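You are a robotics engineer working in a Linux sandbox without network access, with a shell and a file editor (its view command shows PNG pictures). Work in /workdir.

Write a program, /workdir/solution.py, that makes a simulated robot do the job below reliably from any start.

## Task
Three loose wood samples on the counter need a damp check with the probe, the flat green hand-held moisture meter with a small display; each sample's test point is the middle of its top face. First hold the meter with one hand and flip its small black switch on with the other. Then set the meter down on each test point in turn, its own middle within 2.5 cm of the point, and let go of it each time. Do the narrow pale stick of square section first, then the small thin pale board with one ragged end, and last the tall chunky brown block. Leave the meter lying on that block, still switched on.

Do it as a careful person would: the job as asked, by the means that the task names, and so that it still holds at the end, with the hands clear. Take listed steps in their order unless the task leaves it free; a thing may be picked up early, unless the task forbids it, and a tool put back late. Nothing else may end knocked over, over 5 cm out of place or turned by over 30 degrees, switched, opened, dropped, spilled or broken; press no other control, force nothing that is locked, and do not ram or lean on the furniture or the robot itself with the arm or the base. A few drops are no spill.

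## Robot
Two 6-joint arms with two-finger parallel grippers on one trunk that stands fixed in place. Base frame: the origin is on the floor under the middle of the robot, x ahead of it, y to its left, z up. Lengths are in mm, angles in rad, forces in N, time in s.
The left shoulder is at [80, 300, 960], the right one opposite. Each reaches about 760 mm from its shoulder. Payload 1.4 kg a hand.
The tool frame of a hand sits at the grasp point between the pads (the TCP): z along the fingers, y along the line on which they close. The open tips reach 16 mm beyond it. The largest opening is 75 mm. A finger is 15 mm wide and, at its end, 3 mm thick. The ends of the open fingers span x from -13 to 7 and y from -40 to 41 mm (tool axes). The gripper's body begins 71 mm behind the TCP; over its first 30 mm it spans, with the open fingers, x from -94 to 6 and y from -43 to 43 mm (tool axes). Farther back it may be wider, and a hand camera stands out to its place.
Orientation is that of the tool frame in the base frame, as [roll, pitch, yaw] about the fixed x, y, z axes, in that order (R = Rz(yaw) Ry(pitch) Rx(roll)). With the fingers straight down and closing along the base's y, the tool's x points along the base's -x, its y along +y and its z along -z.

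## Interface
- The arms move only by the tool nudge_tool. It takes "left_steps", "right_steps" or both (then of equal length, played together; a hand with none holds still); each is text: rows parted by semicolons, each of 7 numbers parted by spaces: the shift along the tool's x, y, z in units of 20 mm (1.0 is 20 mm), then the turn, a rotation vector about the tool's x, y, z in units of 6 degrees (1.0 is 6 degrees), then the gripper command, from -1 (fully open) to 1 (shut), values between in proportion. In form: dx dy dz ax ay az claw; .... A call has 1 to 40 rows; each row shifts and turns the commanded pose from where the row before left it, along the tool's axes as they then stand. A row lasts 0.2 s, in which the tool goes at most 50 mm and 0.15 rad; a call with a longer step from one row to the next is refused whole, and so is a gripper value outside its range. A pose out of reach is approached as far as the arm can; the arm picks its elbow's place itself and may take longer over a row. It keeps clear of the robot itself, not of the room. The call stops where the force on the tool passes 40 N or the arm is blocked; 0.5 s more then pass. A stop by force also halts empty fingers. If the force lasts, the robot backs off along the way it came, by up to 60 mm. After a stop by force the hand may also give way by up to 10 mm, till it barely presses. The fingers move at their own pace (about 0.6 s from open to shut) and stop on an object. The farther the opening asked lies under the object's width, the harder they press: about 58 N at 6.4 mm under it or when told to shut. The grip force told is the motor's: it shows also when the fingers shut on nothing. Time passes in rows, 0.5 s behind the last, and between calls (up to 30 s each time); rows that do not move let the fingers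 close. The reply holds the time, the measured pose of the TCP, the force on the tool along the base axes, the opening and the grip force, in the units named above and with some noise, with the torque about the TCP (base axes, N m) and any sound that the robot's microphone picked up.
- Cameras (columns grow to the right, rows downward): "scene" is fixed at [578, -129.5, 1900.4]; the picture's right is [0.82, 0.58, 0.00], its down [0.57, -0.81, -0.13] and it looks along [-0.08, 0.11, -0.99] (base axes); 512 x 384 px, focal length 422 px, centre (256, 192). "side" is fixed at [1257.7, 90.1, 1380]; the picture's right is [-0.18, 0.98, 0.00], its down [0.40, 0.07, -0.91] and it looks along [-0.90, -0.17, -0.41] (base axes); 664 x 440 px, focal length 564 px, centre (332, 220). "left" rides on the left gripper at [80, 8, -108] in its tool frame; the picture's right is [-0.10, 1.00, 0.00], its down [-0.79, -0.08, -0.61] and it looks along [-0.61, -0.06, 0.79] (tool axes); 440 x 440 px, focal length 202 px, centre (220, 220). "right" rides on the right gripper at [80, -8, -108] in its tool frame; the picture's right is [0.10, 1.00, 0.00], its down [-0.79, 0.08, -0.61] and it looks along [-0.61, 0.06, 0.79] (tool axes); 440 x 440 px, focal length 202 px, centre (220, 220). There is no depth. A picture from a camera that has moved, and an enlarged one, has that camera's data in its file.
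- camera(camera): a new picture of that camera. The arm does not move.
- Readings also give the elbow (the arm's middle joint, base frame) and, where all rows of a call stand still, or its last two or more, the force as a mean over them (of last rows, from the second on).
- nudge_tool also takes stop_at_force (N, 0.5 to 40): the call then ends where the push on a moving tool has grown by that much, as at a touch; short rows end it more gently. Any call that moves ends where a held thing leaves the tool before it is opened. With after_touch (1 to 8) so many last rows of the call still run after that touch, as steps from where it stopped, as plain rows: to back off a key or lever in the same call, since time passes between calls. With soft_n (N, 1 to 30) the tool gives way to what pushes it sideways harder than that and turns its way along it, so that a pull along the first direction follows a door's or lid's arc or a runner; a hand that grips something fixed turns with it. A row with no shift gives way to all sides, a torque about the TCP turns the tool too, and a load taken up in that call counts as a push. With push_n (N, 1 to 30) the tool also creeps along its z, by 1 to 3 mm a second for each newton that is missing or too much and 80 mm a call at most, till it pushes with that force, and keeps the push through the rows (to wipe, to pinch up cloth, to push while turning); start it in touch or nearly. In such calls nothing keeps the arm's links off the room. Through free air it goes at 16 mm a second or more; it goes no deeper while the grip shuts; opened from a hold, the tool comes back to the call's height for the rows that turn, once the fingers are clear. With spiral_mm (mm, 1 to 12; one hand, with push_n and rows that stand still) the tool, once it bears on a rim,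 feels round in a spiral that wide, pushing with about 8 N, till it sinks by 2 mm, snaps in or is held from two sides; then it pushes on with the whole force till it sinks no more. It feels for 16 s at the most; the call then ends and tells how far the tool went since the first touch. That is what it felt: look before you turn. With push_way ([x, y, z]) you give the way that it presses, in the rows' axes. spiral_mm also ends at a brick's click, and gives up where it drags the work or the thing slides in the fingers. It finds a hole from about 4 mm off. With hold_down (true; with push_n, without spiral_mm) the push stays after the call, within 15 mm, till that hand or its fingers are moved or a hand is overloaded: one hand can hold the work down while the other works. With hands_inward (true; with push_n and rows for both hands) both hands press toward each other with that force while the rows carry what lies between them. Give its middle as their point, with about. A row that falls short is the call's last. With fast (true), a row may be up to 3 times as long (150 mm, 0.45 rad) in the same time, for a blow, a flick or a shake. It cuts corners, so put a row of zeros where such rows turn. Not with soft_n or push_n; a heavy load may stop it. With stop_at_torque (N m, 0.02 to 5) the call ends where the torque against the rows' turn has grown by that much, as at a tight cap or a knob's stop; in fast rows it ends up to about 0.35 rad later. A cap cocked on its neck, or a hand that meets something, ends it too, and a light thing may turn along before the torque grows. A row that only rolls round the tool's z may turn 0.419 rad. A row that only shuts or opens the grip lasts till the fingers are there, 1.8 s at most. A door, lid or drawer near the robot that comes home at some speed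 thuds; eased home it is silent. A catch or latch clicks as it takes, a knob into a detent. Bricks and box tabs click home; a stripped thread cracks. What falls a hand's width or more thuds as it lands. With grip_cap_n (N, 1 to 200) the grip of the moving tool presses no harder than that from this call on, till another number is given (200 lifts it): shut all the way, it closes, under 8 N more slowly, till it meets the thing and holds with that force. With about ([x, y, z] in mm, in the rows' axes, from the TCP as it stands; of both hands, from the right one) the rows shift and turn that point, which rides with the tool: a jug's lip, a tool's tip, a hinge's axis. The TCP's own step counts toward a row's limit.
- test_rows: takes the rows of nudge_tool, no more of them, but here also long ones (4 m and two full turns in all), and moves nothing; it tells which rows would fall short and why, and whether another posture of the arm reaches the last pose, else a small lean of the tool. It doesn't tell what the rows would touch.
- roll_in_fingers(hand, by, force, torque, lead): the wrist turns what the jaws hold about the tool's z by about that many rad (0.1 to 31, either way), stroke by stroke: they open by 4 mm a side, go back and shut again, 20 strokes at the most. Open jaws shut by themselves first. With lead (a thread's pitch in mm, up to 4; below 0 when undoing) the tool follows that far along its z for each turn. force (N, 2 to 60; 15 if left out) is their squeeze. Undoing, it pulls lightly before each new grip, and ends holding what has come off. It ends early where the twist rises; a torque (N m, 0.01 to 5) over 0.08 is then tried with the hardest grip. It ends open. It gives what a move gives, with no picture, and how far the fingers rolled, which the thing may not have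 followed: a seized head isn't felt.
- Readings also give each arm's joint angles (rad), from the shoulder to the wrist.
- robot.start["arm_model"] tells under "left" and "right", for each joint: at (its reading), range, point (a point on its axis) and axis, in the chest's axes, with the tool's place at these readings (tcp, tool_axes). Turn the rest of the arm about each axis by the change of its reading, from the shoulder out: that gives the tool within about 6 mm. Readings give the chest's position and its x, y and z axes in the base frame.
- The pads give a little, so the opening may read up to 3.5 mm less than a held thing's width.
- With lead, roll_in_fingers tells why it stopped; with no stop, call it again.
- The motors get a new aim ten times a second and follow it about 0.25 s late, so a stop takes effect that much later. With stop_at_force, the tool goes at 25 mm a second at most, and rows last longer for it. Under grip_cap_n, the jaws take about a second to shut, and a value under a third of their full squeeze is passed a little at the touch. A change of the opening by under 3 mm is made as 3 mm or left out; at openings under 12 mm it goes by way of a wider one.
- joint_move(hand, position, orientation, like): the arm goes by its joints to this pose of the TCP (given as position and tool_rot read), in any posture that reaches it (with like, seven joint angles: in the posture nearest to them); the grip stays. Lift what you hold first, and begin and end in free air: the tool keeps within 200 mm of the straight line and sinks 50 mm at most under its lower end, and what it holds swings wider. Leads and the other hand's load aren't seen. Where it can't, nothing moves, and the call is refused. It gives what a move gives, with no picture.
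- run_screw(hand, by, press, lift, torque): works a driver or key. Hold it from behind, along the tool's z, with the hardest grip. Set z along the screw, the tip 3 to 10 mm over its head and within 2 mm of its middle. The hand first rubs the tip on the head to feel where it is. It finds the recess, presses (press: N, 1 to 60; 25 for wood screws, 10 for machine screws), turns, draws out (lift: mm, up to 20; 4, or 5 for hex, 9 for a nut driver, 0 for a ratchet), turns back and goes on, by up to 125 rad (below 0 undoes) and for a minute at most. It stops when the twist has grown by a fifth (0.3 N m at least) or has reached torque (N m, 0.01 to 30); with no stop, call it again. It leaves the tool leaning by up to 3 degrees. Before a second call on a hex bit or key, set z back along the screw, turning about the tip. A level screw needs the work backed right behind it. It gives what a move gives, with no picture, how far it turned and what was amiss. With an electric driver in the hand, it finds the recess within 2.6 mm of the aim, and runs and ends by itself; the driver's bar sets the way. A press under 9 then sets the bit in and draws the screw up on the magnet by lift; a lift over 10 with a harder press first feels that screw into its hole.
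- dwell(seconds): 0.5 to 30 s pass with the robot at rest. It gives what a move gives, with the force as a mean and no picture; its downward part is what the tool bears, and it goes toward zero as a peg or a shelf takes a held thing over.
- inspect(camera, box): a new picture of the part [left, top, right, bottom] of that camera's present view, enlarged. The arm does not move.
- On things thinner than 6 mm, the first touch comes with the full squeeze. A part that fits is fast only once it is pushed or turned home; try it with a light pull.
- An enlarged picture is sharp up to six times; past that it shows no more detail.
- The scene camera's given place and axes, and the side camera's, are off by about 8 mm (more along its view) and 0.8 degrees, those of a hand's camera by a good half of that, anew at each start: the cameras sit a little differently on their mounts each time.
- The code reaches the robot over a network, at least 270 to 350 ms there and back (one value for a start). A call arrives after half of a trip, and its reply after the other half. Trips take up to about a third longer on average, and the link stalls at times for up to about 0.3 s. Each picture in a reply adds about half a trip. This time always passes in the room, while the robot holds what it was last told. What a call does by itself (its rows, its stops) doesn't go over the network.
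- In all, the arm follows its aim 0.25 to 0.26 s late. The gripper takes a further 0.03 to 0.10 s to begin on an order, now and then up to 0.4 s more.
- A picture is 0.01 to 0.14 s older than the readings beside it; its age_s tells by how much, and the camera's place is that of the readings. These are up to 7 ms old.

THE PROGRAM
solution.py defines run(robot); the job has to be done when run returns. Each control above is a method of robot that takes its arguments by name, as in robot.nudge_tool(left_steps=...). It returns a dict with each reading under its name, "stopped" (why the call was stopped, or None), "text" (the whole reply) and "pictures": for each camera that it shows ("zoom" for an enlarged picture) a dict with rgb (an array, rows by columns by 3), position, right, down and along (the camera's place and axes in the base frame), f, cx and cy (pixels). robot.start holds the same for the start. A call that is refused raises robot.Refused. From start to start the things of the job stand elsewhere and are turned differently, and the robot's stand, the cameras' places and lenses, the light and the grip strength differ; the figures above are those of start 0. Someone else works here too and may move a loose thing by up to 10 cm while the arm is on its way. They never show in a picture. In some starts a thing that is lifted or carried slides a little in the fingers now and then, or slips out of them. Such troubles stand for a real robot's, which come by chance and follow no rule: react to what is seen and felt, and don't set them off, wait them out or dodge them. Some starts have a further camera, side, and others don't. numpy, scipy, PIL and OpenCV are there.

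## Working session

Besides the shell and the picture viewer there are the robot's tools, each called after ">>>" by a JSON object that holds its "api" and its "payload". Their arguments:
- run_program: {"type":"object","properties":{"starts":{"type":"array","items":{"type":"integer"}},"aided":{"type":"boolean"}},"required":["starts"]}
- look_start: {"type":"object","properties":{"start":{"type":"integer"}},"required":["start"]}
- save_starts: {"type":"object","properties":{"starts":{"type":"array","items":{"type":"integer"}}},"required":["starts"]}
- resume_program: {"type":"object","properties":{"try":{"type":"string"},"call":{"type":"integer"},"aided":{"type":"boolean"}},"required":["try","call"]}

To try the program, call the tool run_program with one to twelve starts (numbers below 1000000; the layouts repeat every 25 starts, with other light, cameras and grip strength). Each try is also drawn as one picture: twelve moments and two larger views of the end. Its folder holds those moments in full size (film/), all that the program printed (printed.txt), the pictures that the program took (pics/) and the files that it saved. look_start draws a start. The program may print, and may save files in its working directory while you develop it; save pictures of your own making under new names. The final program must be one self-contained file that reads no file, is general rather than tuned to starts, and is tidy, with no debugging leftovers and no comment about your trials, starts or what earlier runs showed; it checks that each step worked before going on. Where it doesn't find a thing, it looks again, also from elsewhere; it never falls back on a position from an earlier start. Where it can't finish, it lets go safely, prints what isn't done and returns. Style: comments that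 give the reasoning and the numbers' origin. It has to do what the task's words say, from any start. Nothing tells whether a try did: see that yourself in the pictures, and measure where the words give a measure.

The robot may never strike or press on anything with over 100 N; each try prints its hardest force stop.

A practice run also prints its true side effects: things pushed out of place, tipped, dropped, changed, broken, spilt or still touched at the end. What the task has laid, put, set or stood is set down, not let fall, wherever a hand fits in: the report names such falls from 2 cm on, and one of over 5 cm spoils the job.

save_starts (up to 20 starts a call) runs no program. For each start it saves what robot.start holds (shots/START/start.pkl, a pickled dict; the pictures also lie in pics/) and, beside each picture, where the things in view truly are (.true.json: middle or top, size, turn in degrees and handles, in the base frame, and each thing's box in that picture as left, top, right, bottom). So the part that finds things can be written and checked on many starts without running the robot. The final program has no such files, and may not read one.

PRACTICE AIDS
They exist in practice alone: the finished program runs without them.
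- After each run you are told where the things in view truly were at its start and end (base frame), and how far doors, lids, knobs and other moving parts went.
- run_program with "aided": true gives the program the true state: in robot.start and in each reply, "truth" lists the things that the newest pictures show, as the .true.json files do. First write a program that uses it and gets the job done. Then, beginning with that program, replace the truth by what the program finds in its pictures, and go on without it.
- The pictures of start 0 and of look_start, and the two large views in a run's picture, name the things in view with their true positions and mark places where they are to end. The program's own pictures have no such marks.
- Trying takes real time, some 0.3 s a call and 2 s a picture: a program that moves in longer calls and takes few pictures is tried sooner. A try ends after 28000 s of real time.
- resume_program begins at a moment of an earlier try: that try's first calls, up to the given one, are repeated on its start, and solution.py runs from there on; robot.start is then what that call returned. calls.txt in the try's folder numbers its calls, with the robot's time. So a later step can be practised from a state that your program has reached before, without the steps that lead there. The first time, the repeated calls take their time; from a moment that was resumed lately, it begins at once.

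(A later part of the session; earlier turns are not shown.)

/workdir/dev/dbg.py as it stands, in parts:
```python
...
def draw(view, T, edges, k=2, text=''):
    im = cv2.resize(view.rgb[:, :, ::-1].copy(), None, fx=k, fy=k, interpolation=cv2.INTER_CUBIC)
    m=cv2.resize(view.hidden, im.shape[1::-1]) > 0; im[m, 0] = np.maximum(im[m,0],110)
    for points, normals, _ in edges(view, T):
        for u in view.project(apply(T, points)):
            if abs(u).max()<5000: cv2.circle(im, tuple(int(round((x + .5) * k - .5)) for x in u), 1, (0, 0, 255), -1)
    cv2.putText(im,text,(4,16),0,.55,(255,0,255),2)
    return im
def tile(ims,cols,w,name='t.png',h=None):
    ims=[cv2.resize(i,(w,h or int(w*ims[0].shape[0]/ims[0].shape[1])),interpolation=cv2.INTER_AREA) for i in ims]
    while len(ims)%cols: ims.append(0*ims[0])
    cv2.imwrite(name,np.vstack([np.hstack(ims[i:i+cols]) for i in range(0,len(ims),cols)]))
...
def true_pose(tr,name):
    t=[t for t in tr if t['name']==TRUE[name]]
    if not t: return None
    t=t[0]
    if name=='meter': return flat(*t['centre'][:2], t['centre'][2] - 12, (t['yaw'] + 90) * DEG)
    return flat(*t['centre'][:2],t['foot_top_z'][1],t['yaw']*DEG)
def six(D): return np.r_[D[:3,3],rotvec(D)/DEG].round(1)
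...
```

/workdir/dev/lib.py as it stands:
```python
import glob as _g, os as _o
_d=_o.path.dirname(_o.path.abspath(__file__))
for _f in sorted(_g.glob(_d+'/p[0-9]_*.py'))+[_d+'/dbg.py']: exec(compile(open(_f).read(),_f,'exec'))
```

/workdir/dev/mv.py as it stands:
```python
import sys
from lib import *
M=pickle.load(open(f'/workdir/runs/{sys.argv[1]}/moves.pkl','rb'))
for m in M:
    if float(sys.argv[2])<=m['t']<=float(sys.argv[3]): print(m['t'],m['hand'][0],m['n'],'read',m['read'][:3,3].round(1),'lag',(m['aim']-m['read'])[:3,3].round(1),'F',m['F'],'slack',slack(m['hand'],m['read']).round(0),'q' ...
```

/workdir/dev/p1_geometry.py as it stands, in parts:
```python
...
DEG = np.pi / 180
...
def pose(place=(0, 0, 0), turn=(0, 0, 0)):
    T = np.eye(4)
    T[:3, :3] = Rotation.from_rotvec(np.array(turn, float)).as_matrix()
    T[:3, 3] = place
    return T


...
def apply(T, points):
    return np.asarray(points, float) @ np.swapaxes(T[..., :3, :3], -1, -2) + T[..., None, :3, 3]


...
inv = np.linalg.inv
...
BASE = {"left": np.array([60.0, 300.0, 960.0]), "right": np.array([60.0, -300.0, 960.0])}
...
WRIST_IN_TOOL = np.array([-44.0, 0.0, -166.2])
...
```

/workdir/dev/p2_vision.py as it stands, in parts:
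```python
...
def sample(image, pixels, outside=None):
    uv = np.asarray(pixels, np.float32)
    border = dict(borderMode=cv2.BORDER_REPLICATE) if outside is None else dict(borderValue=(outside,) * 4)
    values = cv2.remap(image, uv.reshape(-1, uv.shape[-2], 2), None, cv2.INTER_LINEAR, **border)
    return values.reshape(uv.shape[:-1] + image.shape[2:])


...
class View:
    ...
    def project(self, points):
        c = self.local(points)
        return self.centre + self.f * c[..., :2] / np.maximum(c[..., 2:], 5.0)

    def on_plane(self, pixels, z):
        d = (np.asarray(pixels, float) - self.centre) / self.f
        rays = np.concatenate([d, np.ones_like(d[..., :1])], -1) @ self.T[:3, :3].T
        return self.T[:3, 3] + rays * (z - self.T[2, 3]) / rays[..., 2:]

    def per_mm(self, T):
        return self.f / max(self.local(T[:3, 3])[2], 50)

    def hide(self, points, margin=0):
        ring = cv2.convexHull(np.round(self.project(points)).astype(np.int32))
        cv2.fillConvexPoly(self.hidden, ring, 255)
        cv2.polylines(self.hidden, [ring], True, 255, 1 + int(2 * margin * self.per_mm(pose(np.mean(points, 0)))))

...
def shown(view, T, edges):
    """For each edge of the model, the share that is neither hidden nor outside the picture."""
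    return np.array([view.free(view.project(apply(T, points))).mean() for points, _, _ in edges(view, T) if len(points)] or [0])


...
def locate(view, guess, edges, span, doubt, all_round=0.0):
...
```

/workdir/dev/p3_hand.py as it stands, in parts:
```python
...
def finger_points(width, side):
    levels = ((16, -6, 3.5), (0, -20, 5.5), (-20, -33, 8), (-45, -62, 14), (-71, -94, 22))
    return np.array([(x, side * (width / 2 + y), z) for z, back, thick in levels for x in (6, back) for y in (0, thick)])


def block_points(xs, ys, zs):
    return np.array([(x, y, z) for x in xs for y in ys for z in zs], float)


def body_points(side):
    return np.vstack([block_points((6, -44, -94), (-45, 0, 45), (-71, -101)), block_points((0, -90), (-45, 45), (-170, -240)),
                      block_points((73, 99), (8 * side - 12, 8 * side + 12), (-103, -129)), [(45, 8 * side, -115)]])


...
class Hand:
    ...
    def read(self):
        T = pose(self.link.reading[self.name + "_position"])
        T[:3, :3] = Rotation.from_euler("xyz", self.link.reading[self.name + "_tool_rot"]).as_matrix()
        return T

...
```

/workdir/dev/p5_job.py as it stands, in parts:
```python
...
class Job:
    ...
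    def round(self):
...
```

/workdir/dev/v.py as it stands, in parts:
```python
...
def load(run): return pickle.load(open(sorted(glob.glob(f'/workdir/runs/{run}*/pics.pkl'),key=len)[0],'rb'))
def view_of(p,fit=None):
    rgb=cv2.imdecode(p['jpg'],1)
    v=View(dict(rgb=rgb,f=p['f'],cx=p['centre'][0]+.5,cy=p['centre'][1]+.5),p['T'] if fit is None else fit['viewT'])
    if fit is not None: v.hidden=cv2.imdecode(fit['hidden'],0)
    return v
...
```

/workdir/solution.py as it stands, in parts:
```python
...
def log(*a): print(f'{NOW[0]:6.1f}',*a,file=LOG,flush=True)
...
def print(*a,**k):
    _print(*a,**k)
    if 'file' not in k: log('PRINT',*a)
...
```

View /workdir/dev/t.png

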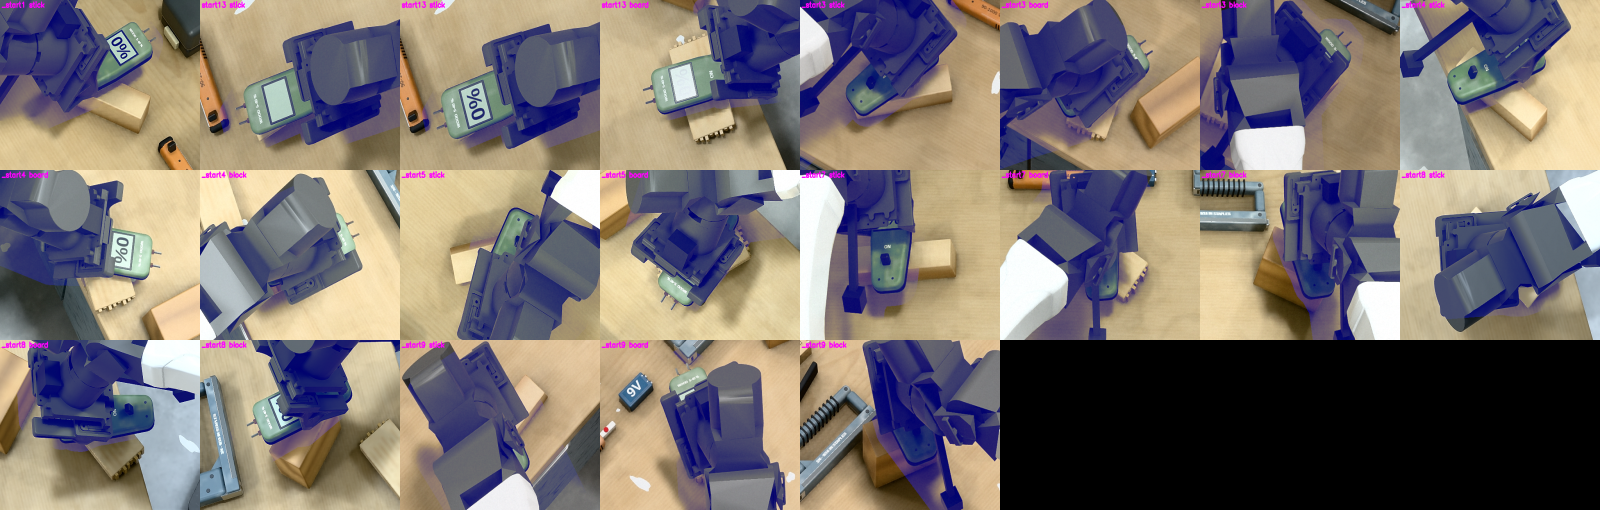

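```bash
cd /workdir/dev; grep -E "ink [0-9]+ scene|under|PRINT| flip" ../runs/014_start13/log.txt | cut -c1-120 | head -34; echo; grep -E "ink [0-9]+ scene|under|PRINT| flip|held" ../runs/014_start5/log.txt | cut -c1-130 | head -34
```

```text
  15.3    ink 3 scene 0.0 -0.0
  15.3   under None slope [0. 0.] lit False | stick at [89. 82. 38.] tilt 0 sw -0.0
  79.6    ink 27 scene 0.0 -0.0
  79.6   under None slope [0. 0.] lit False | stick at [ 71. -93.  38.] tilt 0 sw -0.0
  94.8 PRINT Setback: the meter is not where it was
 105.0    ink 38 scene 0.256 -0.0
 105.0   under None slope [0. 0.] lit True | stick at [   8. -136.   38.] tilt 0 sw -0.0
 169.8    ink 67 scene 0.0 -0.0
 169.8   under stick slope [-0.  0.] lit False | stick at [2. 4. 0.] tilt 0 sw -0.0
 240.1    ink 90 scene 0.0 -0.0
 240.1   under None slope [0. 0.] lit False | stick at [ 73. -88.  38.] tilt 0 sw -0.0
 271.1 flip left right
 274.4 PRINT Setback: the arm was stopped: stopped in row 4 (left hand): the held thing left the tool; the commanded pos
 284.5    ink 106 scene 0.0 -0.0
 284.5   under None slope [0. 0.] lit False | stick at [ 93. -76.  38.] tilt 0 sw -0.0
 313.9 flip left right
 409.2    ink 143 scene 0.579 50.0
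 409.2   under None slope [0. 0.] lit True | stick at [ 77. -98.  38.] tilt 0 sw 50.0
 475.6    ink 172 scene 0.574 50.0
 475.6   under stick slope [-0.  0.] lit True | stick at [-0.  1.  0.] tilt 0 sw 50.0
 553.9    ink 200 scene 0.0 50.0
 553.9   under board slope [-0.  0.] lit False | board at [-5.  1.  0.] tilt 0 sw 50.0
 625.6    ink 223 scene 0.573 50.0
 625.6   under None slope [0. 0.] lit True | stick at [ 72. -89.  38.] tilt 0 sw 50.0
 695.7    ink 252 scene 0.58 50.0
 695.7   under stick slope [-0.  0.] lit True | stick at [-8. -4.  0.] tilt 0 sw 50.0
 769.4    ink 280 scene 0.0 50.0
 769.4   under board slope [ 0. -0.] lit False | board at [-12.  -5.   0.] tilt 0 sw 50.0
 840.6    ink 303 scene 0.576 50.0
 840.6   under None slope [0. 0.] lit True | stick at [ 72. -91.  38.] tilt 0 sw 50.0
 907.8    ink 332 scene 0.576 50.0
 907.8   under stick slope [-0.  0.] lit True | stick at [-10.   1.   0.] tilt 0 sw 50.0
 980.8    ink 360 scene 0.0 50.0
 980.8   under board slope [-0. -0.] lit False | board at [-12.  -4.   0.] tilt 0 sw 50.0

  14.9    ink 3 scene 0.0 -0.0
  14.9   under None slope [0. 0.] lit False | stick at [ 22. 196.  38.] tilt 0 sw -0.0
  44.7   held left [ 20.5   0.3  20.    0.1 145.3  -0.3] skew [-1.7  1.7  5.5] shift [-18.8 -26.4  -3.2] w 52.7
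  44.7 flip left right
 142.7    ink 47 scene 0.602 50.0
 142.7   under stick slope [-0.  0.] lit True | stick at [-2. -3.  0.] tilt 0 sw 50.0
 169.0   held left [  5.7   0.2  19.4  -0.3 139.7   0.1] skew [-3.5  3.   6.7] shift [-20.  -30.   -6.4] w 52.7
 213.5    ink 75 scene 0.0 50.0
 213.5   under board slope [0. 0.] lit False | board at [-2. -2.  0.] tilt 0 sw 50.0
 241.4   held left [-10.9   0.1  18.6   0.3 140.   -0.1] skew [-2.8 -0.3  6.6] shift [-21.6 -24.4  -3.6] w 52.7
 273.6    ink 98 scene 0.0 50.0
 273.6   under None slope [0. 0.] lit False | board at [   8. -119.   19.] tilt 0 sw 50.0
 302.6   held left [ 20.2   0.3  18.6   1.  155.9  -1.1] skew [-3.5  0.5  6.5] shift [-19.3 -24.8  -1.8] w 53.0
 302.6 flip left right
 403.4    ink 141 scene 0.0 50.0
 403.4   under None slope [0. 0.] lit False | board at [  38. -137.   19.] tilt 0 sw 50.0
 433.0   held left [ 19.8  -0.5  18.4   0.5 145.6   1.7] skew [-1.5  1.8  5.7] shift [-18.5 -25.4  -4.2] w 52.7
 433.0 flip left right
 487.1 PRINT Setback: the arm was stopped: stopped in row 3 (right hand): the arm was blocked; the commanded pose is now the measu
 501.8 flip left right
 553.9 PRINT Setback: the arm was stopped: stopped in row 3 (right hand): the arm was blocked; the commanded pose is now the measu
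 568.7 flip left right
 622.9 PRINT Setback: the arm was stopped: stopped in row 3 (right hand): the arm was blocked; the commanded pose is now the measu
 665.2    ink 219 scene 0.0 50.0
 665.2   under None slope [0. 0.] lit False | board at [  36. -140.   19.] tilt 0 sw 50.0
 694.7   held left [ 21.1  -0.3  18.9   0.3 145.6   0.7] skew [-1.4  1.5  5.8] shift [-19.1 -25.1  -3.6] w 52.7
 694.7 flip left right
 749.9 PRINT Setback: the arm was stopped: stopped in row 3 (right hand): the arm was blocked; the commanded pose is now the measu
 764.6 flip left right
 816.7 PRINT Setback: the arm was stopped: stopped in row 3 (right hand): the arm was blocked; the commanded pose is now the measu
 831.2 flip left right
 885.6 PRINT Setback: the arm was stopped: stopped in row 3 (right hand): the arm was blocked; the commanded pose is now the measu
 926.7    ink 294 scene 0.0 50.0
 926.7   under None slope [0. 0.] lit False | board at [  27. -136.   19.] tilt 0 sw 50.0
```

```bash
cd /workdir/dev; python3 - <<'E'
from v import *
ims=[]
for run,ids in (('014_start13',(3,38,172,200)),('014_start5',(47,75,98,141))):
    P=load(run)
    for i in ids:
        v=view_of(P[i]); f=max(P[i]['fits'],key=lambda f:f['agree']); c=v.project(apply(f['T'],[(10,0,24)]))[0].astype(int); r=int(55*v.per_mm(f['T']))
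        im=v.rgb[max(c[1]-r,0):c[1]+r,max(c[0]-r,0):c[0]+r,::-1].copy(); im=cv2.resize(im,(380,380)); cv2.putText(im,f"{run[4:]} {i} {P[i]['truth']['meter switch']['now']} {f['agree']:.2f}",(4,16),0,.55,(255,0,255),2); ims.append(im)
tile(ims,4,380)
E
```

```text
(no output)
```

View /workdir/dev/t.png

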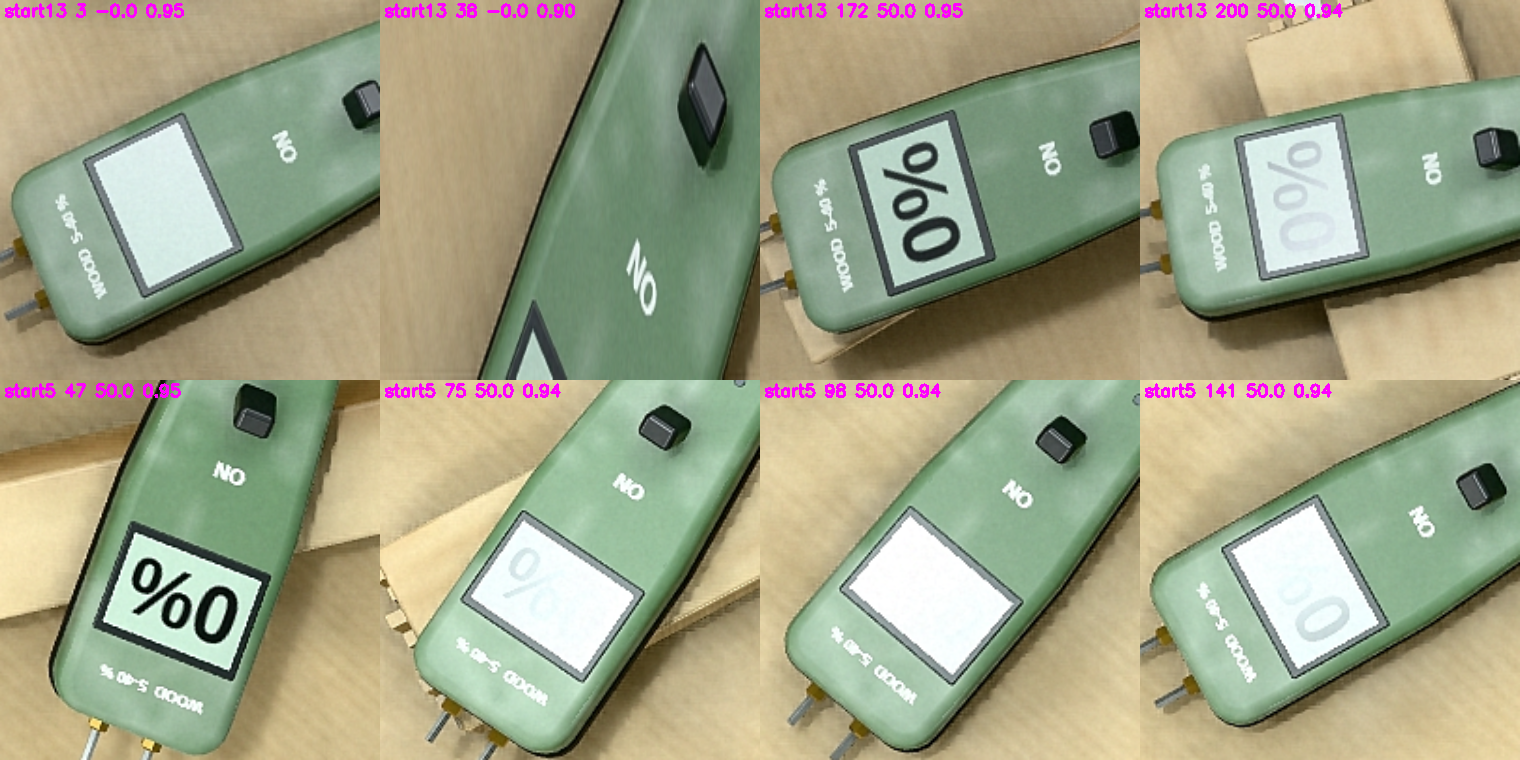

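```bash
cd /workdir/dev
cat > t_lever.py <<'E'
from v import *
def lever_at(lean): return apply(pose((-42,0,23),(0,lean,0)),block_points((-3,3),(-4,4),(1,14)))
def lean(view,T):
    masks=[]
    for a in (-25,25):
        m=np.zeros_like(view.hidden); cv2.fillConvexPoly(m,cv2.convexHull(np.round(view.project(apply(T,lever_at(a*DEG)))).astype(np.int32)),1); masks.append((m>0)&(view.hidden==0))
    off,on=masks; a,b=off&~on,on&~off
    if min(a.sum(),b.sum())<4*view.per_mm(T)**2: return np.nan,np.nan
    return view.tone[a][:,1].mean()-view.tone[b][:,1].mean(), view.green[a].mean()-view.green[b].mean()
R={}
for d in sorted(glob.glob('/workdir/runs/01[234]_start*')):
    P=pickle.load(open(d+'/pics.pkl','rb'))
    for i,p in enumerate(P[:330]):
        fs=[f for f in p['fits'] if f['kind']=='meter']; sw=p['truth'].get('meter switch',{}).get('now')
        if fs and sw is not None:
            f=max(fs,key=lambda f:f['agree'])
            if f['agree']<.5 or 3<sw<47: continue
            v=view_of(p,f); eye=apply(inv(f['T']),[v.T[:3,3]])[0]-(-42,0,28); el=np.arcsin(eye[2]/np.linalg.norm(eye))/DEG
            k='scene' if p['cam']=='scene' else ('side' if abs(eye[1])>45 else 'high' if el>25 else 'low')
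            R.setdefault((k,sw>25),[]).append((*lean(v,f['T']),int(d[-1]),i))
for k in sorted(R):
    a=np.array(R[k]); n=np.isnan(a[:,0]); a=a[~n]
    print(k,len(a),n.sum(),'tone',np.percentile(a[:,0],[0,2,10,50,90,98,100]),'green',np.percentile(a[:,1],[0,2,10,50,90,98,100]))
E
python3 t_lever.py; python3 v.py 014_start13 37,38 2 500
```

```text
('high', False) 182 0 tone [-1.2  -1.13 -0.92 -0.72 -0.42 -0.26 -0.14] green [-0.13 -0.12 -0.02  0.1   0.15  0.17  0.18]
('high', True) 173 0 tone [-0.29 -0.15  0.07  0.43  0.79  0.92  1.  ] green [0.05 0.06 0.09 0.13 0.18 0.21 0.25]
('low', False) 69 2 tone [-1.27 -1.2  -0.73  0.03  0.36  0.51  0.65] green [-0.03  0.01  0.04  0.12  0.16  0.19  0.21]
('low', True) 190 25 tone [-0.51 -0.32 -0.05  0.49  1.03  1.26  1.44] green [-0.16 -0.13 -0.07  0.06  0.15  0.2   0.22]
('scene', False) 34 0 tone [-0.86 -0.83 -0.79 -0.68 -0.31 -0.28 -0.28] green [-0.13 -0.12 -0.11 -0.1  -0.08 -0.07 -0.07]
('scene', True) 48 0 tone [-0.47  0.52  0.64  0.79  0.92  0.96  1.05] green [0.02 0.02 0.05 0.09 0.11 0.12 0.15]
('side', False) 105 0 tone [-1.5  -1.45 -1.35 -1.21 -0.77 -0.31  0.02] green [-0.04 -0.03 -0.    0.02  0.1   0.16  0.19]
('side', True) 89 35 tone [-0.93 -0.85 -0.71  0.15  0.96  1.23  1.27] green [-0.09 -0.06 -0.04  0.06  0.11  0.16  0.17]
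```

View /workdir/dev/t.png

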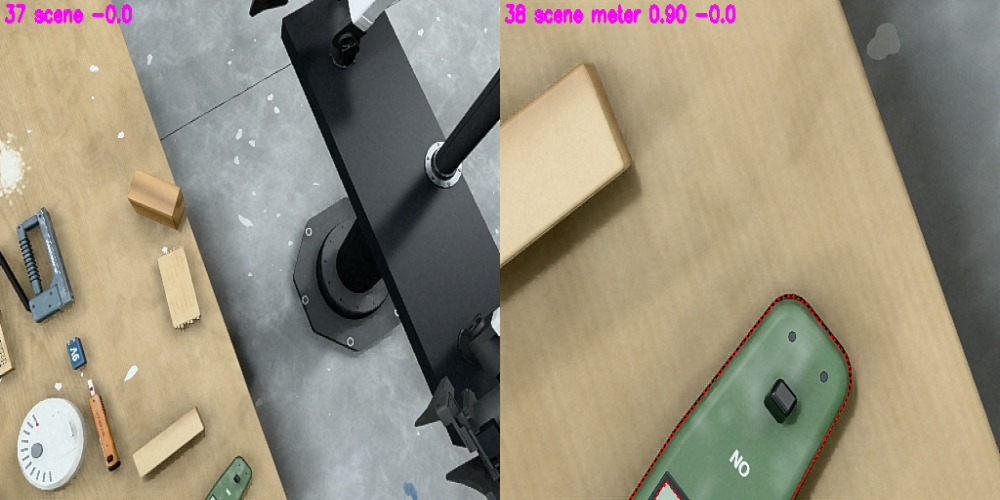

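```bash
cd /workdir/dev; cat >> t_lever.py <<'E'
for k in (('scene',True),('high',True)): print(sorted(R[k],key=lambda r:r[0])[:3])
print(sorted(R[('scene',False)],key=lambda r:-r[0])[:4])
E
sed -i 's/int(d\[-1\]),i))/int(d[14:17]+d.split("start")[1]),i))/' t_lever.py; python3 t_lever.py | tail -3 | sed 's/np.float32//g'
```

```text
[((-0.470603), (0.07422757), 147, 80), ((0.583117), (0.11230667), 120, 160), ((0.59002876), (0.15103462), 148, 45)]
[((-0.2852838), (0.09903033), 145, 304), ((-0.23981047), (0.06640327), 147, 85), ((-0.23514986), (0.110923834), 145, 303)]
[((-0.2820649), (-0.079670504), 1413, 3), ((-0.28276825), (-0.080186576), 1313, 3), ((-0.2882924), (-0.108193666), 120, 43), ((-0.30375385), (-0.110596016), 120, 27)]
```

```bash
cd /workdir/dev; python3 - <<'E'
exec(open('t_lever.py').read().split('R={}')[0])
ims=[]
for run,i in (('014_start7',80),('014_start13',3),('012_start0',43),('014_start5',304),('014_start7',85)):
    p=load(run)[i]; f=max(p['fits'],key=lambda f:f['agree']); v=view_of(p,f); T=f['T']
    c=v.project(apply(T,[(-42,0,28)]))[0]; r=25*v.per_mm(T); k=150/r
    A=np.array([[k,0,150-k*c[0]],[0,k,150-k*c[1]]]); im=cv2.warpAffine(v.rgb[:,:,::-1].copy(),A,(300,300),flags=cv2.INTER_CUBIC)
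    for a,col in ((-25,(0,0,255)),(25,(255,255,0))): cv2.polylines(im,[cv2.convexHull((v.project(apply(T,lever_at(a*DEG)))*k+A[:,2]).astype(np.int32))],True,col,1)
    cv2.putText(im,f"{run[4:]} {i} {p['truth']['meter switch']['now']} {f['agree']:.2f}",(4,16),0,.55,(255,0,255),2); ims.append(im)
tile(ims,5,300)
E
```

```text
(no output)
```

View /workdir/dev/t.png

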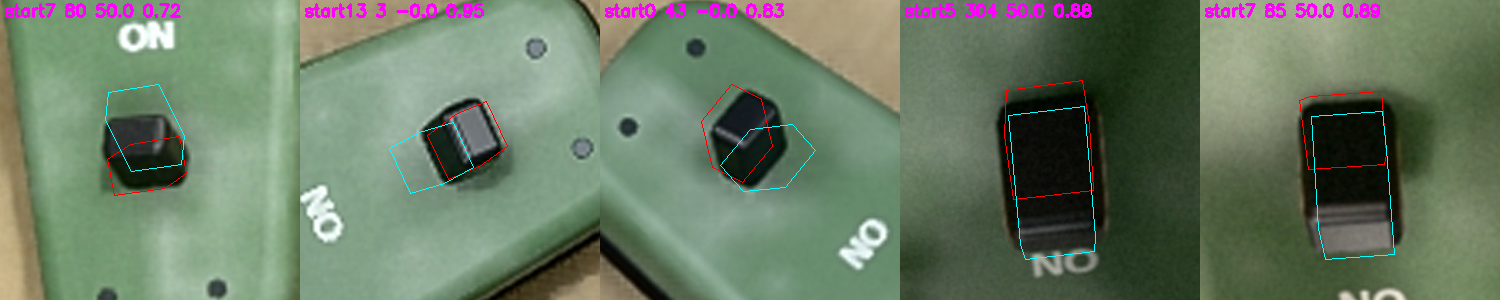

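```bash
cd /workdir/dev; awk '$1>=440 && $1<=488' ../runs/014_start5/log.txt | grep -E "FORCE|PRINT|press|!!" | cut -c1-220 | sed 's/.*FORCE/FORCE/'; python3 mv.py 014_start5 466 488 | cut -c1-120| tail -12; grep -h FORCE ../runs/01[234]*/log.txt | grep "sw 50" | awk '{print $(NF-6)}' | head -0; for d in ../runs/01[234]*; do echo -n "$(grep -B0 -A1 "heard" $d/log.txt | grep -m1 -o "FORCE [0-9]*") "; done
```

```text
 462.6 press left right
FORCE 2 pt [-43.7   4.1  29.8] sw 50.0
FORCE 4 pt [-43.1   3.7  30. ] sw 50.0
FORCE 6 pt [-47.    4.4  29.8] sw 50.0
FORCE 8 pt [-46.8   4.6  29.7] sw 50.0
FORCE 10 pt [-46.9   4.3  29.8] sw 50.0
FORCE 12 pt [-46.9   4.2  29.9] sw 50.0
FORCE 14 pt [-46.9   4.5  29.7] sw 50.0
FORCE 16 pt [-41.    3.2  30.3] sw 50.0
FORCE 18 pt [-38.6   2.2  30.7] sw 50.0
FORCE 20 pt [-38.5   2.5  30.5] sw 50.0
FORCE 22 pt [-38.5   1.7  30.9] sw 50.0
 487.1    !! {} stopped in row 3 (right hand): the arm was blocked; the commanded pose is now the measured one
 487.1 PRINT Setback: the arm was stopped: stopped in row 3 (right hand): the arm was blocked; the commanded pose is now the measured one
476.4 l 3 read [511.8  92.9 967.6] lag [-59.1  25.2 -14.4] F [12.6, -5.1, -3.1] slack 78.0 q 
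476.4 r 3 read [449.3 119.6 990.2] lag [ 54.5 -66.5 -23.8] F [-13.2, 2.2, 3.5] slack 42.0 q 
478.5 l 3 read [511.4  93.2 967.1] lag [-68.5  29.1 -15.7] F [13.0, -4.9, -4.6] slack 78.0 q 
478.5 r 3 read [449.7 118.7 990.2] lag [ 60.8 -77.2 -27.4] F [-16.0, 4.5, 3.9] slack 42.0 q 
480.6 l 3 read [511.1  93.4 967.3] lag [-78.1  33.2 -17.2] F [8.6, -2.4, -7.9] slack 77.0 q 
480.6 r 3 read [450.4 118.1 990.2] lag [ 66.4 -88.4 -30.9] F [-17.0, 3.8, 4.2] slack 42.0 q 
482.6 l 3 read [510.9  93.4 967.6] lag [-87.8  37.5 -18.4] F [14.4, -4.3, -7.0] slack 77.0 q 
482.6 r 3 read [451.5 117.6 990. ] lag [ 71.2 -99.9 -34.1] F [-18.7, 3.7, 3.8] slack 42.0 q 
484.6 l 3 read [510.7  93.7 967.7] lag [-97.6  41.5 -18.9] F [17.1, -6.0, -6.9] slack 77.0 q 
484.6 r 3 read [452.2 116.7 989.7] lag [  76.  -111.1  -37.1] F [-21.6, 4.5, 3.3] slack 43.0 q 
487.1 l 3 read [524.7  87.2 973.8] lag [0. 0. 0.] F [-0.6, 0.9, -0.8] slack 77.0 q 
487.1 r 3 read [450.2 119.7 993.6] lag [0. 0. 0.] F [-1.4, -2.2, 1.2] slack 43.0 q 
FORCE 10 FORCE 8 FORCE 10     FORCE 10 FORCE 10 FORCE 6 FORCE 10 FORCE 6 FORCE 6 FORCE 6 FORCE 12 FORCE 10 FORCE 10 FORCE 6 FORCE 10 
```

```bash
cd /workdir/dev; for s in 3 7 13; do echo "== $s"; grep -v -E "fit |sample |route|ink|err |survey" ../runs/014_start$s/log.txt | grep -B2 -A2 "PRINT Setback" | grep -v '!!' | cut -c1-125 | head -24; done
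```

```text
== 3
  52.2 deliver left
  58.2 PRINT Setback: the arm was stopped: stopped in row 8 (left hand): the held thing left the tool; the commanded pose is 
  69.4   under None slope [0. 0.] lit False | board at [-24. -86.  19.] tilt 0 sw -0.0
  69.4 fetch
  98.8   held left [-24.8   0.1  19.4  -0.8 149.9   0.4] skew [ 1.  -2.6  0. ] shift [-10.5  -6.4  10.3] w 52.0
  98.8 deliver left
 104.1 PRINT Setback: the meter has turned in the hand
 104.1 look_out left
 104.1 deliver left
 112.7 PRINT Setback: the arm was stopped: stopped in row 1 (left hand): the held thing left the tool; the commanded pose is 
 123.3   under None slope [0. 0.] lit False | board at [   7. -108.   19.] tilt 0 sw -0.0
 123.3 fetch
--
 317.8   under board slope [0. 0.] lit True | board at [-1. -2.  0.] tilt 0 sw 50.0
 317.8 fetch
 328.4 PRINT Setback: the meter is not where it was
 336.8   under board slope [0. 0.] lit True | board at [-1. -2.  0.] tilt 0 sw 50.0
 336.8 fetch
== 7
  14.3 fetch
  44.3 PRINT Setback: the arm was stopped: stopped in row 7 (left hand): the held thing left the tool; the commanded pose is 
  54.4   under None slope [0. 0.] lit False | board at [  38. -124.   19.] tilt 0 sw -0.0
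  54.4 fetch
--
 200.4 deliver left
 205.1 PRINT Setback: the arm was stopped: stopped in row 1 (left hand): the held thing left the tool; the commanded pose is 
 212.8   under None slope [0. 0.] lit True | stick at [ 78. -14.  18.] tilt 17 sw 50.0
 212.8 fetch
== 13
  79.6   under None slope [0. 0.] lit False | stick at [ 71. -93.  38.] tilt 0 sw -0.0
  79.6 fetch
  94.8 PRINT Setback: the meter is not where it was
 105.0   under None slope [0. 0.] lit True | stick at [   8. -136.   38.] tilt 0 sw -0.0
 105.0 fetch
--
 271.1 flip left right
 274.4 PRINT Setback: the arm was stopped: stopped in row 4 (left hand): the held thing left the tool; the commanded pose is 
 284.5   under None slope [0. 0.] lit False | stick at [ 93. -76.  38.] tilt 0 sw -0.0
 284.5 fetch
--
1200.6   under stick slope [-0. -0.] lit True | stick at [-7. 10.  0.] tilt 0 sw 50.0
1200.6 fetch
1229.9 PRINT Setback: the fingers did not get down beside the meter
1240.2   under stick slope [-0. -0.] lit True | stick at [-7. 10.  0.] tilt 0 sw 50.0
1240.2 fetch
1268.7 PRINT Setback: the fingers did not get down beside the meter
1278.8   under stick slope [-0. -0.] lit True | stick at [-7. 10.  0.] tilt 0 sw 50.0
1278.8 fetch
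--
1660.8 deliver left
1666.4 PRINT Setback: the arm was stopped: stopped in row 7 (left hand): the held thing left the tool; the commanded pose is 
1676.7   under board slope [0. 0.] lit False | board at [-30. -23.   0.] tilt 0 sw 50.0
1676.7 fetch
```

```bash
cd /workdir/dev; awk '$1>=98 && $1<=113' ../runs/014_start3/log.txt | grep -E "fit.*left|held" | cut -c1-110; echo; awk '$1>=318 && $1<=329' ../runs/014_start3/log.txt | grep -E "fit.*(left|right)|route" | cut -c1-110; echo; awk '$1>=1200.6 && $1<=1230' ../runs/014_start13/log.txt | grep -E "fit.*(left|right)|route" | cut -c1-110; python3 mv.py 014_start13 1215 1230 q | cut -c1-150;  awk '$1>=80 && $1<=95' ../runs/014_start13/log.txt | grep -E "fit.*(left|right)|route" | cut -c1-110
```

```text
  98.8    fit 36 left meter 0.82 [-1.  -0.   0.1 -0.   0.5 -0. ] 
  98.8   held left [-24.8   0.1  19.4  -0.8 149.9   0.4] skew [ 1.  -2.6  0. ] shift [-10.5  -6.4  10.3] w 52.
 104.1    fit 43 left meter 0.08 [-0.3 -1.4 -0.8 -0.1  0.1  0.1] 
 104.1    fit 43 left meter 0.35 [  4.6   3.2 -33.9   2.7  -0.2   0.2] 
 104.1    fit 43 left meter 0.19 [-15.6   5.3 -21.7  -0.3  -0.1   0.6] 
 104.1    fit 43 left meter 0.23 [ 0.3 -0.   0.6  2.3  0.5 -0.8] 
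 104.1    fit 43 left meter 0.15 [-7.4  7.  -8.1  0.6  0.3  1.9] 
 104.1    fit 43 left meter 0.31 [ -3.5   9.1 -12.7   1.3  -3.7  -2.6] 
 104.1    fit 45 left meter 0.08 [ 0.3 -1.3 -1.2  0.4  0.   0.1] 
 104.1    fit 45 left meter 0.33 [  4.4   3.1 -33.9   2.6  -0.3   0.1] 
 104.1    fit 45 left meter 0.19 [-15.    5.2 -22.1  -0.7  -0.3   0.6] 
 104.1    fit 45 left meter 0.24 [ 3.1 -3.6 -0.8  1.8  0.7 -0.4] 
 104.1    fit 45 left meter 0.44 [16.7  0.7 13.2  1.2  1.7 -1.8] 
 104.1    fit 45 left meter 0.24 [ -2.5  -4.4 -12.1   2.3  -2.2  -1.5] 
 112.7    !! {} stopped in row 1 (left hand): the held thing left the tool; the commanded pose is now the meas
 112.7 PRINT Setback: the arm was stopped: stopped in row 1 (left hand): the held thing left the tool; the com

 328.4    fit 125 right meter 0.84 [ -3.8 -26.5  11.5  -4.4  -0.3   0.3] 

1200.6    route left 1.2 -25 50
1200.6    route right inf 20 10
1200.6    route left 1.2 -25 50
1211.9    fit 450 left meter 0.85 [16.6  9.1 -0.   0.3  1.1  1. ] 
1211.9    route left 3.6 -25 55
1216.0    fit 453 left meter 0.62 [ 1.9  2.1  2.5 -0.1 -0.4  0. ] 
1217.7    fit 454 left meter 0.69 [-0.4  0.6 -1.6 -0.1  0.1  0.1] 
1222.2    fit 455 left meter 0.67 [ 0.6 -0.5  2.1 -0.2 -0.2  0.4] 
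1226.6    fit 456 left meter 0.85 [-7.5 -1.  -0.3  0.5 -0.4  0.4] 
1216.0 l 4 read [ 691.1  145.5 1001.1] lag [ 2.1  0.8 -9.3] F [7.5, -0.8, 4.3] slack 24.0 q [-0.22  0.85  0.85  0.43 -0.08  0.04]
1217.7 l 1 read [ 696.7  145.  1003.4] lag [ 2.9  1.9 -3.1] F [-8.4, 1.6, -1.3] slack 22.0 q [-0.22  0.86  0.83  0.41 -0.08  0.04]
1220.0 l 4 read [694.8 148.6 976.4] lag [ 1.3  1.1 10.7] F [8.3, -2.3, 1.3] slack 31.0 q [-0.22  0.85  0.93  0.34 -0.08  0.04]
1221.1 l 1 read [694.5 147.1 977.5] lag [ 1.9 -0.5 14.2] F [4.7, -1.5, -0.3] slack 30.0 q [-0.22  0.85  0.93  0.34 -0.08  0.04]
1222.2 l 1 read [695.9 144.9 983.8] lag [1.  0.9 9.1] F [14.3, -3.1, 2.7] slack 32.0 q [-0.22  0.84  0.94  0.31 -0.09  0.04]
1224.3 l 3 read [697.3 147.4 972.7] lag [ 0.3  0.9 -7.4] F [2.7, -1.1, 2.1] slack 35.0 q [-0.22  0.84  0.98  0.27 -0.07  0.04]
1225.5 l 1 read [694.9 147.5 967.4] lag [-1.  -1.4 -8.7] F [-12.7, 3.4, -2.5] slack 35.0 q [-0.22  0.85  0.99  0.28 -0.08  0.03]
1226.6 l 1 read [697.2 146.5 969.8] lag [-0.1 -0.9 -5.6] F [0.7, 0.7, 1.4] slack 35.0 q [-0.22  0.85  0.99  0.26 -0.07  0.03]
1228.5 l 2 read [687.9 147.3 958. ] lag [-0.4 -1.2 15.4] F [9.2, -1.6, 0.9] slack 44.0 q [-0.22  0.82  1.07  0.23 -0.06  0.03]
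1229.9 l 2 read [688.2 145.4 976.2] lag [-0.8  0.7  7.9] F [12.7, -2.4, 0.4] slack 44.0 q [-0.23  0.79  1.07  0.22 -0.05  0.03]
  90.1    fit 32 left meter 0.95 [-0.3  1.3 -2.9 -0.1  0.6  0.1] 
  90.1    route left 20.4 5 35
  94.8    fit 36 left meter 0.14 [ 0.1 28.2 19.4 -0.1  0.5  0.8] 
```

```bash
cd /workdir/dev; python3 - <<'E'
from v import *
ims=[]
for run,ids in (('014_start3',(36,43,45)),('014_start13',(453,455,456,36))):
    P=load(run)
    for i in ids:
        p=P[i]; f=max(p['fits'],key=lambda f:f['agree']); ims.append(draw(view_of(p,f),f['T'],meter_edges,1,f"{i} {f['agree']:.2f}"))
        M=true_pose(list(p['truth'].values()),'meter'); print(i,p['truth']['moisture meter']['centre'],p['truth']['moisture meter']['tilt'],six(f['T']))
tile(ims,4,380)
E
```

```text
36 [520.0, 29.0, 943.0] 1 [516.1  28.7 929.9   0.4   1.4  -8. ]
43 [483.0, 52.0, 912.0] 0 [487.3  55.  905.4   2.   -0.8   0.2]
45 [483.0, 52.0, 912.0] 0 [497.3  53.2 970.8   1.2 -23.9  -1.5]
453 [719.0, 139.0, 950.0] 0 [721.  146.  940.5  -0.1  -0.4 -15.8]
455 [719.0, 139.0, 950.0] 0 [719.  143.8 940.1  -0.2  -0.2 -15.5]
456 [719.0, 139.0, 950.0] 0 [711.1 145.6 937.7   0.5  -0.5 -15.4]
36 [657.0, 274.0, 912.0] 0 [603.4 244.7 919.4  -0.2   0.5  21.3]
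```

View /workdir/dev/t.png

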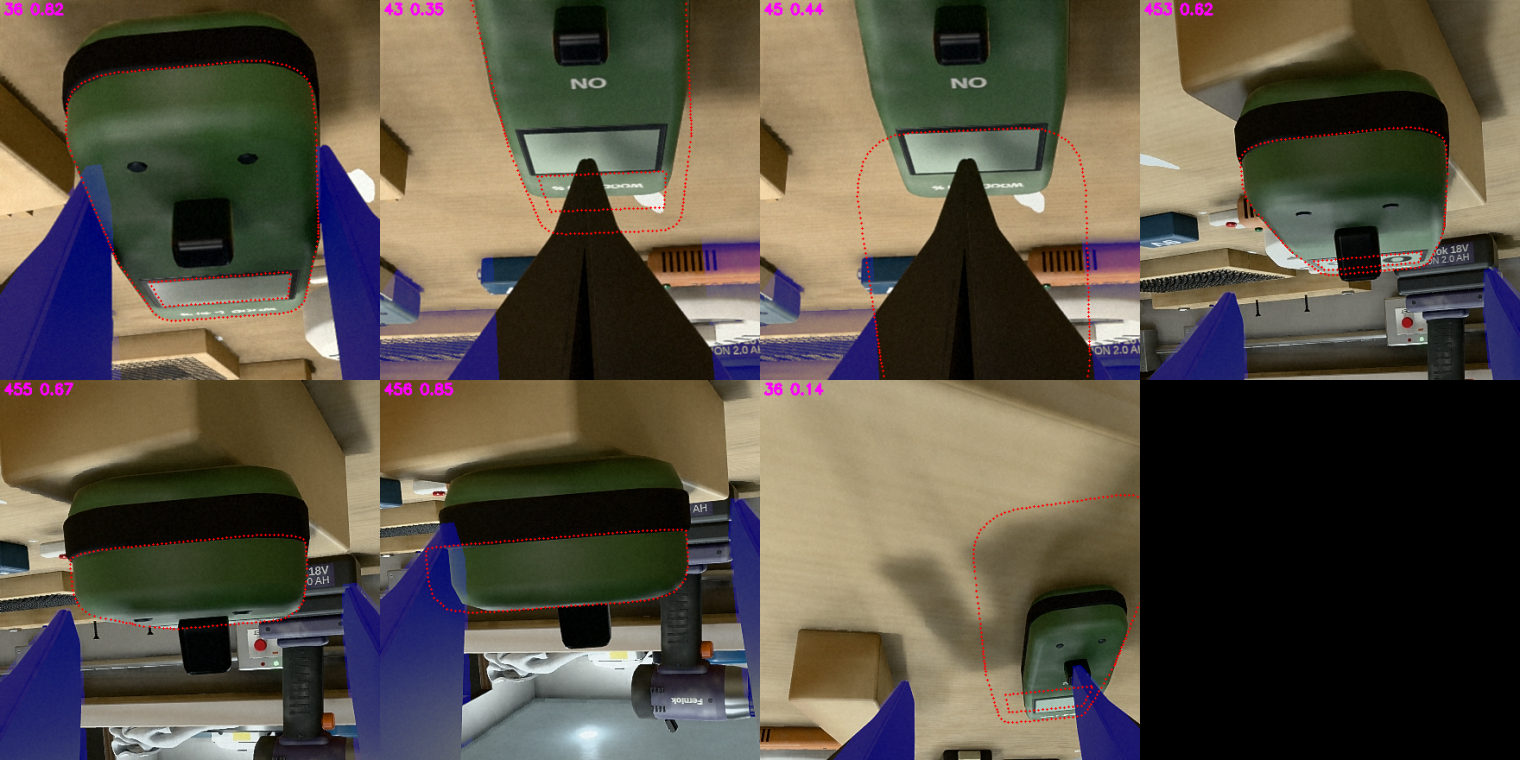

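```bash
cd /workdir/dev
cat > t_hover2.py <<'E'
from v import *
import re
class H: pass
for d in sorted(sum([glob.glob(f'/workdir/runs/{a}_start*') for a in sys.argv[1:]],[])):
    P=pickle.load(open(d+'/pics.pkl','rb')); name=None; k=0
    for l in open(d+'/log.txt'):
        w=l.split()
        if len(w)<2: continue
        if w[1]=='deliver': name=None
        if w[1]=='err': err={n:np.array(v.split(),float) for n,v in re.findall(r'(\w+) \[([^\]]*)\]',l)}
        if w[1]=='held': held=np.array(re.findall(r'\[([^\]]*)\]',l)[0].split(),float)
        if w[1]=='sight_sample': name=w[3]; hand=w[2]; pic=None
        if w[1]=='fit' and w[3]=='scene' and w[4]==name: pic=int(w[2]); nxt=None
        if w[1]=='fit' and w[3]!='scene' and w[4]=='meter' and name and pic and nxt is None: nxt=int(w[2])
        if w[1]=='down' and name and pic:
            k+=1
            if k>7: break
            f=P[nxt]['fits'][0]; meter=f['T']; M=true_pose(list(P[nxt]['truth'].values()),'meter'); tool=meter@pose(held[:3],held[3:]*DEG)
            v=view_of(P[pic]); s=1 if hand=='left' else -1; out=[]
            for margin in (12,5):
                v.hidden[:]=0
                for part in (finger_points(52,1),finger_points(52,-1),body_points(s)[:-9],body_points(s)[-9:]): v.hide(apply(tool,part),margin)
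                v.hide([apply(tool,[WRIST_IN_TOOL])[0],BASE[hand]+(120,0,230)],65)
                seen,ag=locate(v,meter,meter_edges,16,(10,10,10,.03,.03,.03),all_round=.6)
                pt=np.array([(0,0,22.)]); top=apply(meter,pt)[0]; c=v.on_plane(v.project(apply(seen,pt)[0]),top[2])-top
                e=(meter-M)[:3,3]-err[name]; out+=[f'| {ag:.2f}',shown(v,seen,meter_edges).round(1),(e+c)[:2].round(0)]
            print(d[-7:],name,held[0],round(180-held[4]),e[:2].round(0),*out)
E
python3 t_hover2.py 012 014 | sed 's/  */ /g'; python3 - <<'E'
import pickle,glob
print(open('/workdir/runs/014_start3/calls.txt').read().split('\n')[40:43])
E
```

```text
_start0 stick -37.3 47 [-5. 2.] | 0.74 [0.5 1. ] [-2. 0.] | 0.74 [0.6 1. ] [-2. 0.]
_start0 board -41.7 50 [-6. -2.] | 0.94 [0.6 1. ] [-1. 0.] | 0.94 [0.6 1. ] [-1. 0.]
_start0 block -12.5 50 [-1. -3.] | 0.90 [0.4 0.5] [-1. -1.] | 0.84 [0.4 0.6] [-1. -1.]
_start2 stick 5.2 34 [ 0. -0.] | 0.36 [0.1 0. ] [-1. -2.] | 0.70 [0.2 0. ] [-1. -3.]
_start2 board 5.6 46 [2. 1.] | 0.00 [0. 0.] [2. 1.] | 0.00 [0. 0.] [2. 1.]
_start2 block 6.1 35 [-1. -0.] | 0.00 [0. 0.] [-1. -0.] | 0.00 [0. 0.] [-1. -0.]
_start6 stick 20.3 24 [ 2. -4.] | 0.00 [0. 0.] [ 2. -4.] | 0.04 [0. 0.] [ 3. -1.]
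_start6 board 4.9 25 [ 4. -1.] | 0.00 [0. 0.] [ 4. -1.] | 0.00 [0. 0.] [ 4. -1.]
_start6 block 6.5 40 [0. 2.] | 0.00 [0. 0.] [0. 2.] | 0.00 [0. 0.] [0. 2.]
_start1 stick -42.3 51 [-8. -2.] | 0.85 [0.4 0.7] [-2. -1.] | 0.85 [0.5 0.9] [-2. -1.]
start13 stick -46.2 49 [8. 1.] | 0.94 [0.5 1. ] [ 0. -0.] | 0.94 [0.5 1. ] [ 0. -0.]
start13 stick -42.2 51 [3. 1.] | 0.94 [0.5 1. ] [ 0. -0.] | 0.94 [0.5 1. ] [ 0. -0.]
start13 board -45.0 49 [ 4. -5.] | 0.80 [0.5 1. ] [-0. -1.] | 0.83 [0.6 1. ] [-0. -1.]
start13 stick -36.4 49 [-5. 1.] | 0.94 [0.4 1. ] [-0. -0.] | 0.94 [0.5 1. ] [-0. -0.]
start13 board -23.1 55 [-4. -5.] | 0.80 [0.5 1. ] [ 1. -2.] | 0.80 [0.5 1. ] [ 1. -1.]
start13 stick -37.9 51 [-7. 1.] | 0.94 [0.5 1. ] [-1. 0.] | 0.94 [0.6 1. ] [-1. 0.]
start13 board -24.2 56 [-4. -6.] | 0.80 [0.5 1. ] [ 0. -1.] | 0.82 [0.5 1. ] [ 0. -1.]
_start3 stick 5.5 25 [ 3. -5.] | 0.63 [0.2 0. ] [-0. -2.] | 0.66 [0.2 0. ] [-0. -2.]
_start3 board -23.0 40 [ 1. -3.] | 0.28 [0.1 0. ] [-1. -1.] | 0.46 [0.2 0. ] [-1. -1.]
_start3 block -28.6 44 [ 2. -3.] | 0.00 [0.1 0. ] [ 2. -3.] | 0.44 [0.2 0. ] [ 1. -1.]
_start4 stick 17.2 29 [3. 0.] | 0.60 [0.4 0. ] [-1. -3.] | 0.54 [0.5 0. ] [-1. -3.]
_start4 board -13.3 50 [-3. 1.] | 0.88 [0.4 0.5] [-2. 0.] | 0.87 [0.4 0.7] [-2. 0.]
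_start4 block -9.6 50 [6. 0.] | 0.00 [0.2 0. ] [6. 0.] | 0.40 [0.2 0. ] [ 0. -3.]
_start5 stick 20.5 35 [ 2. -2.] | 0.00 [0. 0.] [ 2. -2.] | 0.00 [0. 0.] [ 2. -2.]
_start5 board 5.7 40 [ 3. -1.] | 0.63 [0.2 0. ] [1. 2.] | 0.65 [0.2 0. ] [1. 2.]
_start7 stick 7.5 24 [1. 0.] | 0.68 [0.2 0. ] [3. 1.] | 0.69 [0.2 0. ] [3. 1.]
_start7 board 6.4 41 [ 9. -1.] | 0.00 [0. 0.] [ 9. -1.] | 0.00 [0. 0.] [ 9. -1.]
_start7 block 4.1 45 [ 6. -0.] | 0.12 [0. 0.] [3. 4.] | 0.10 [0.2 0. ] [4. 4.]
_start8 stick 18.4 30 [ 2. -5.] | 0.00 [0. 0.] [ 2. -5.] | 0.00 [0. 0.] [ 2. -5.]
_start8 board 20.4 24 [ 4. -7.] | 0.00 [0. 0.] [ 4. -7.] | 0.00 [0. 0.] [ 4. -7.]
_start8 block -9.7 45 [10. 2.] | 0.56 [0.3 0.3] [ 0. -2.] | 0.49 [0.3 0.4] [ 0. -3.]
_start9 stick 4.7 30 [ 1. -5.] | 0.00 [0. 0.] [ 1. -5.] | 0.00 [0. 0.] [ 1. -5.]
_start9 board -20.5 51 [6. 0.] | 0.00 [0. 0.] [6. 0.] | 0.25 [0.1 0. ] [0. 3.]
_start9 block 4.3 50 [ 3. -1.] | 0.00 [0. 0.] [ 3. -1.] | 0.29 [0.1 0. ] [0. 2.]
['41 58.2 s nudge_tool', '42 61.7 s nudge_tool', '43 67.7 s nudge_tool']
```

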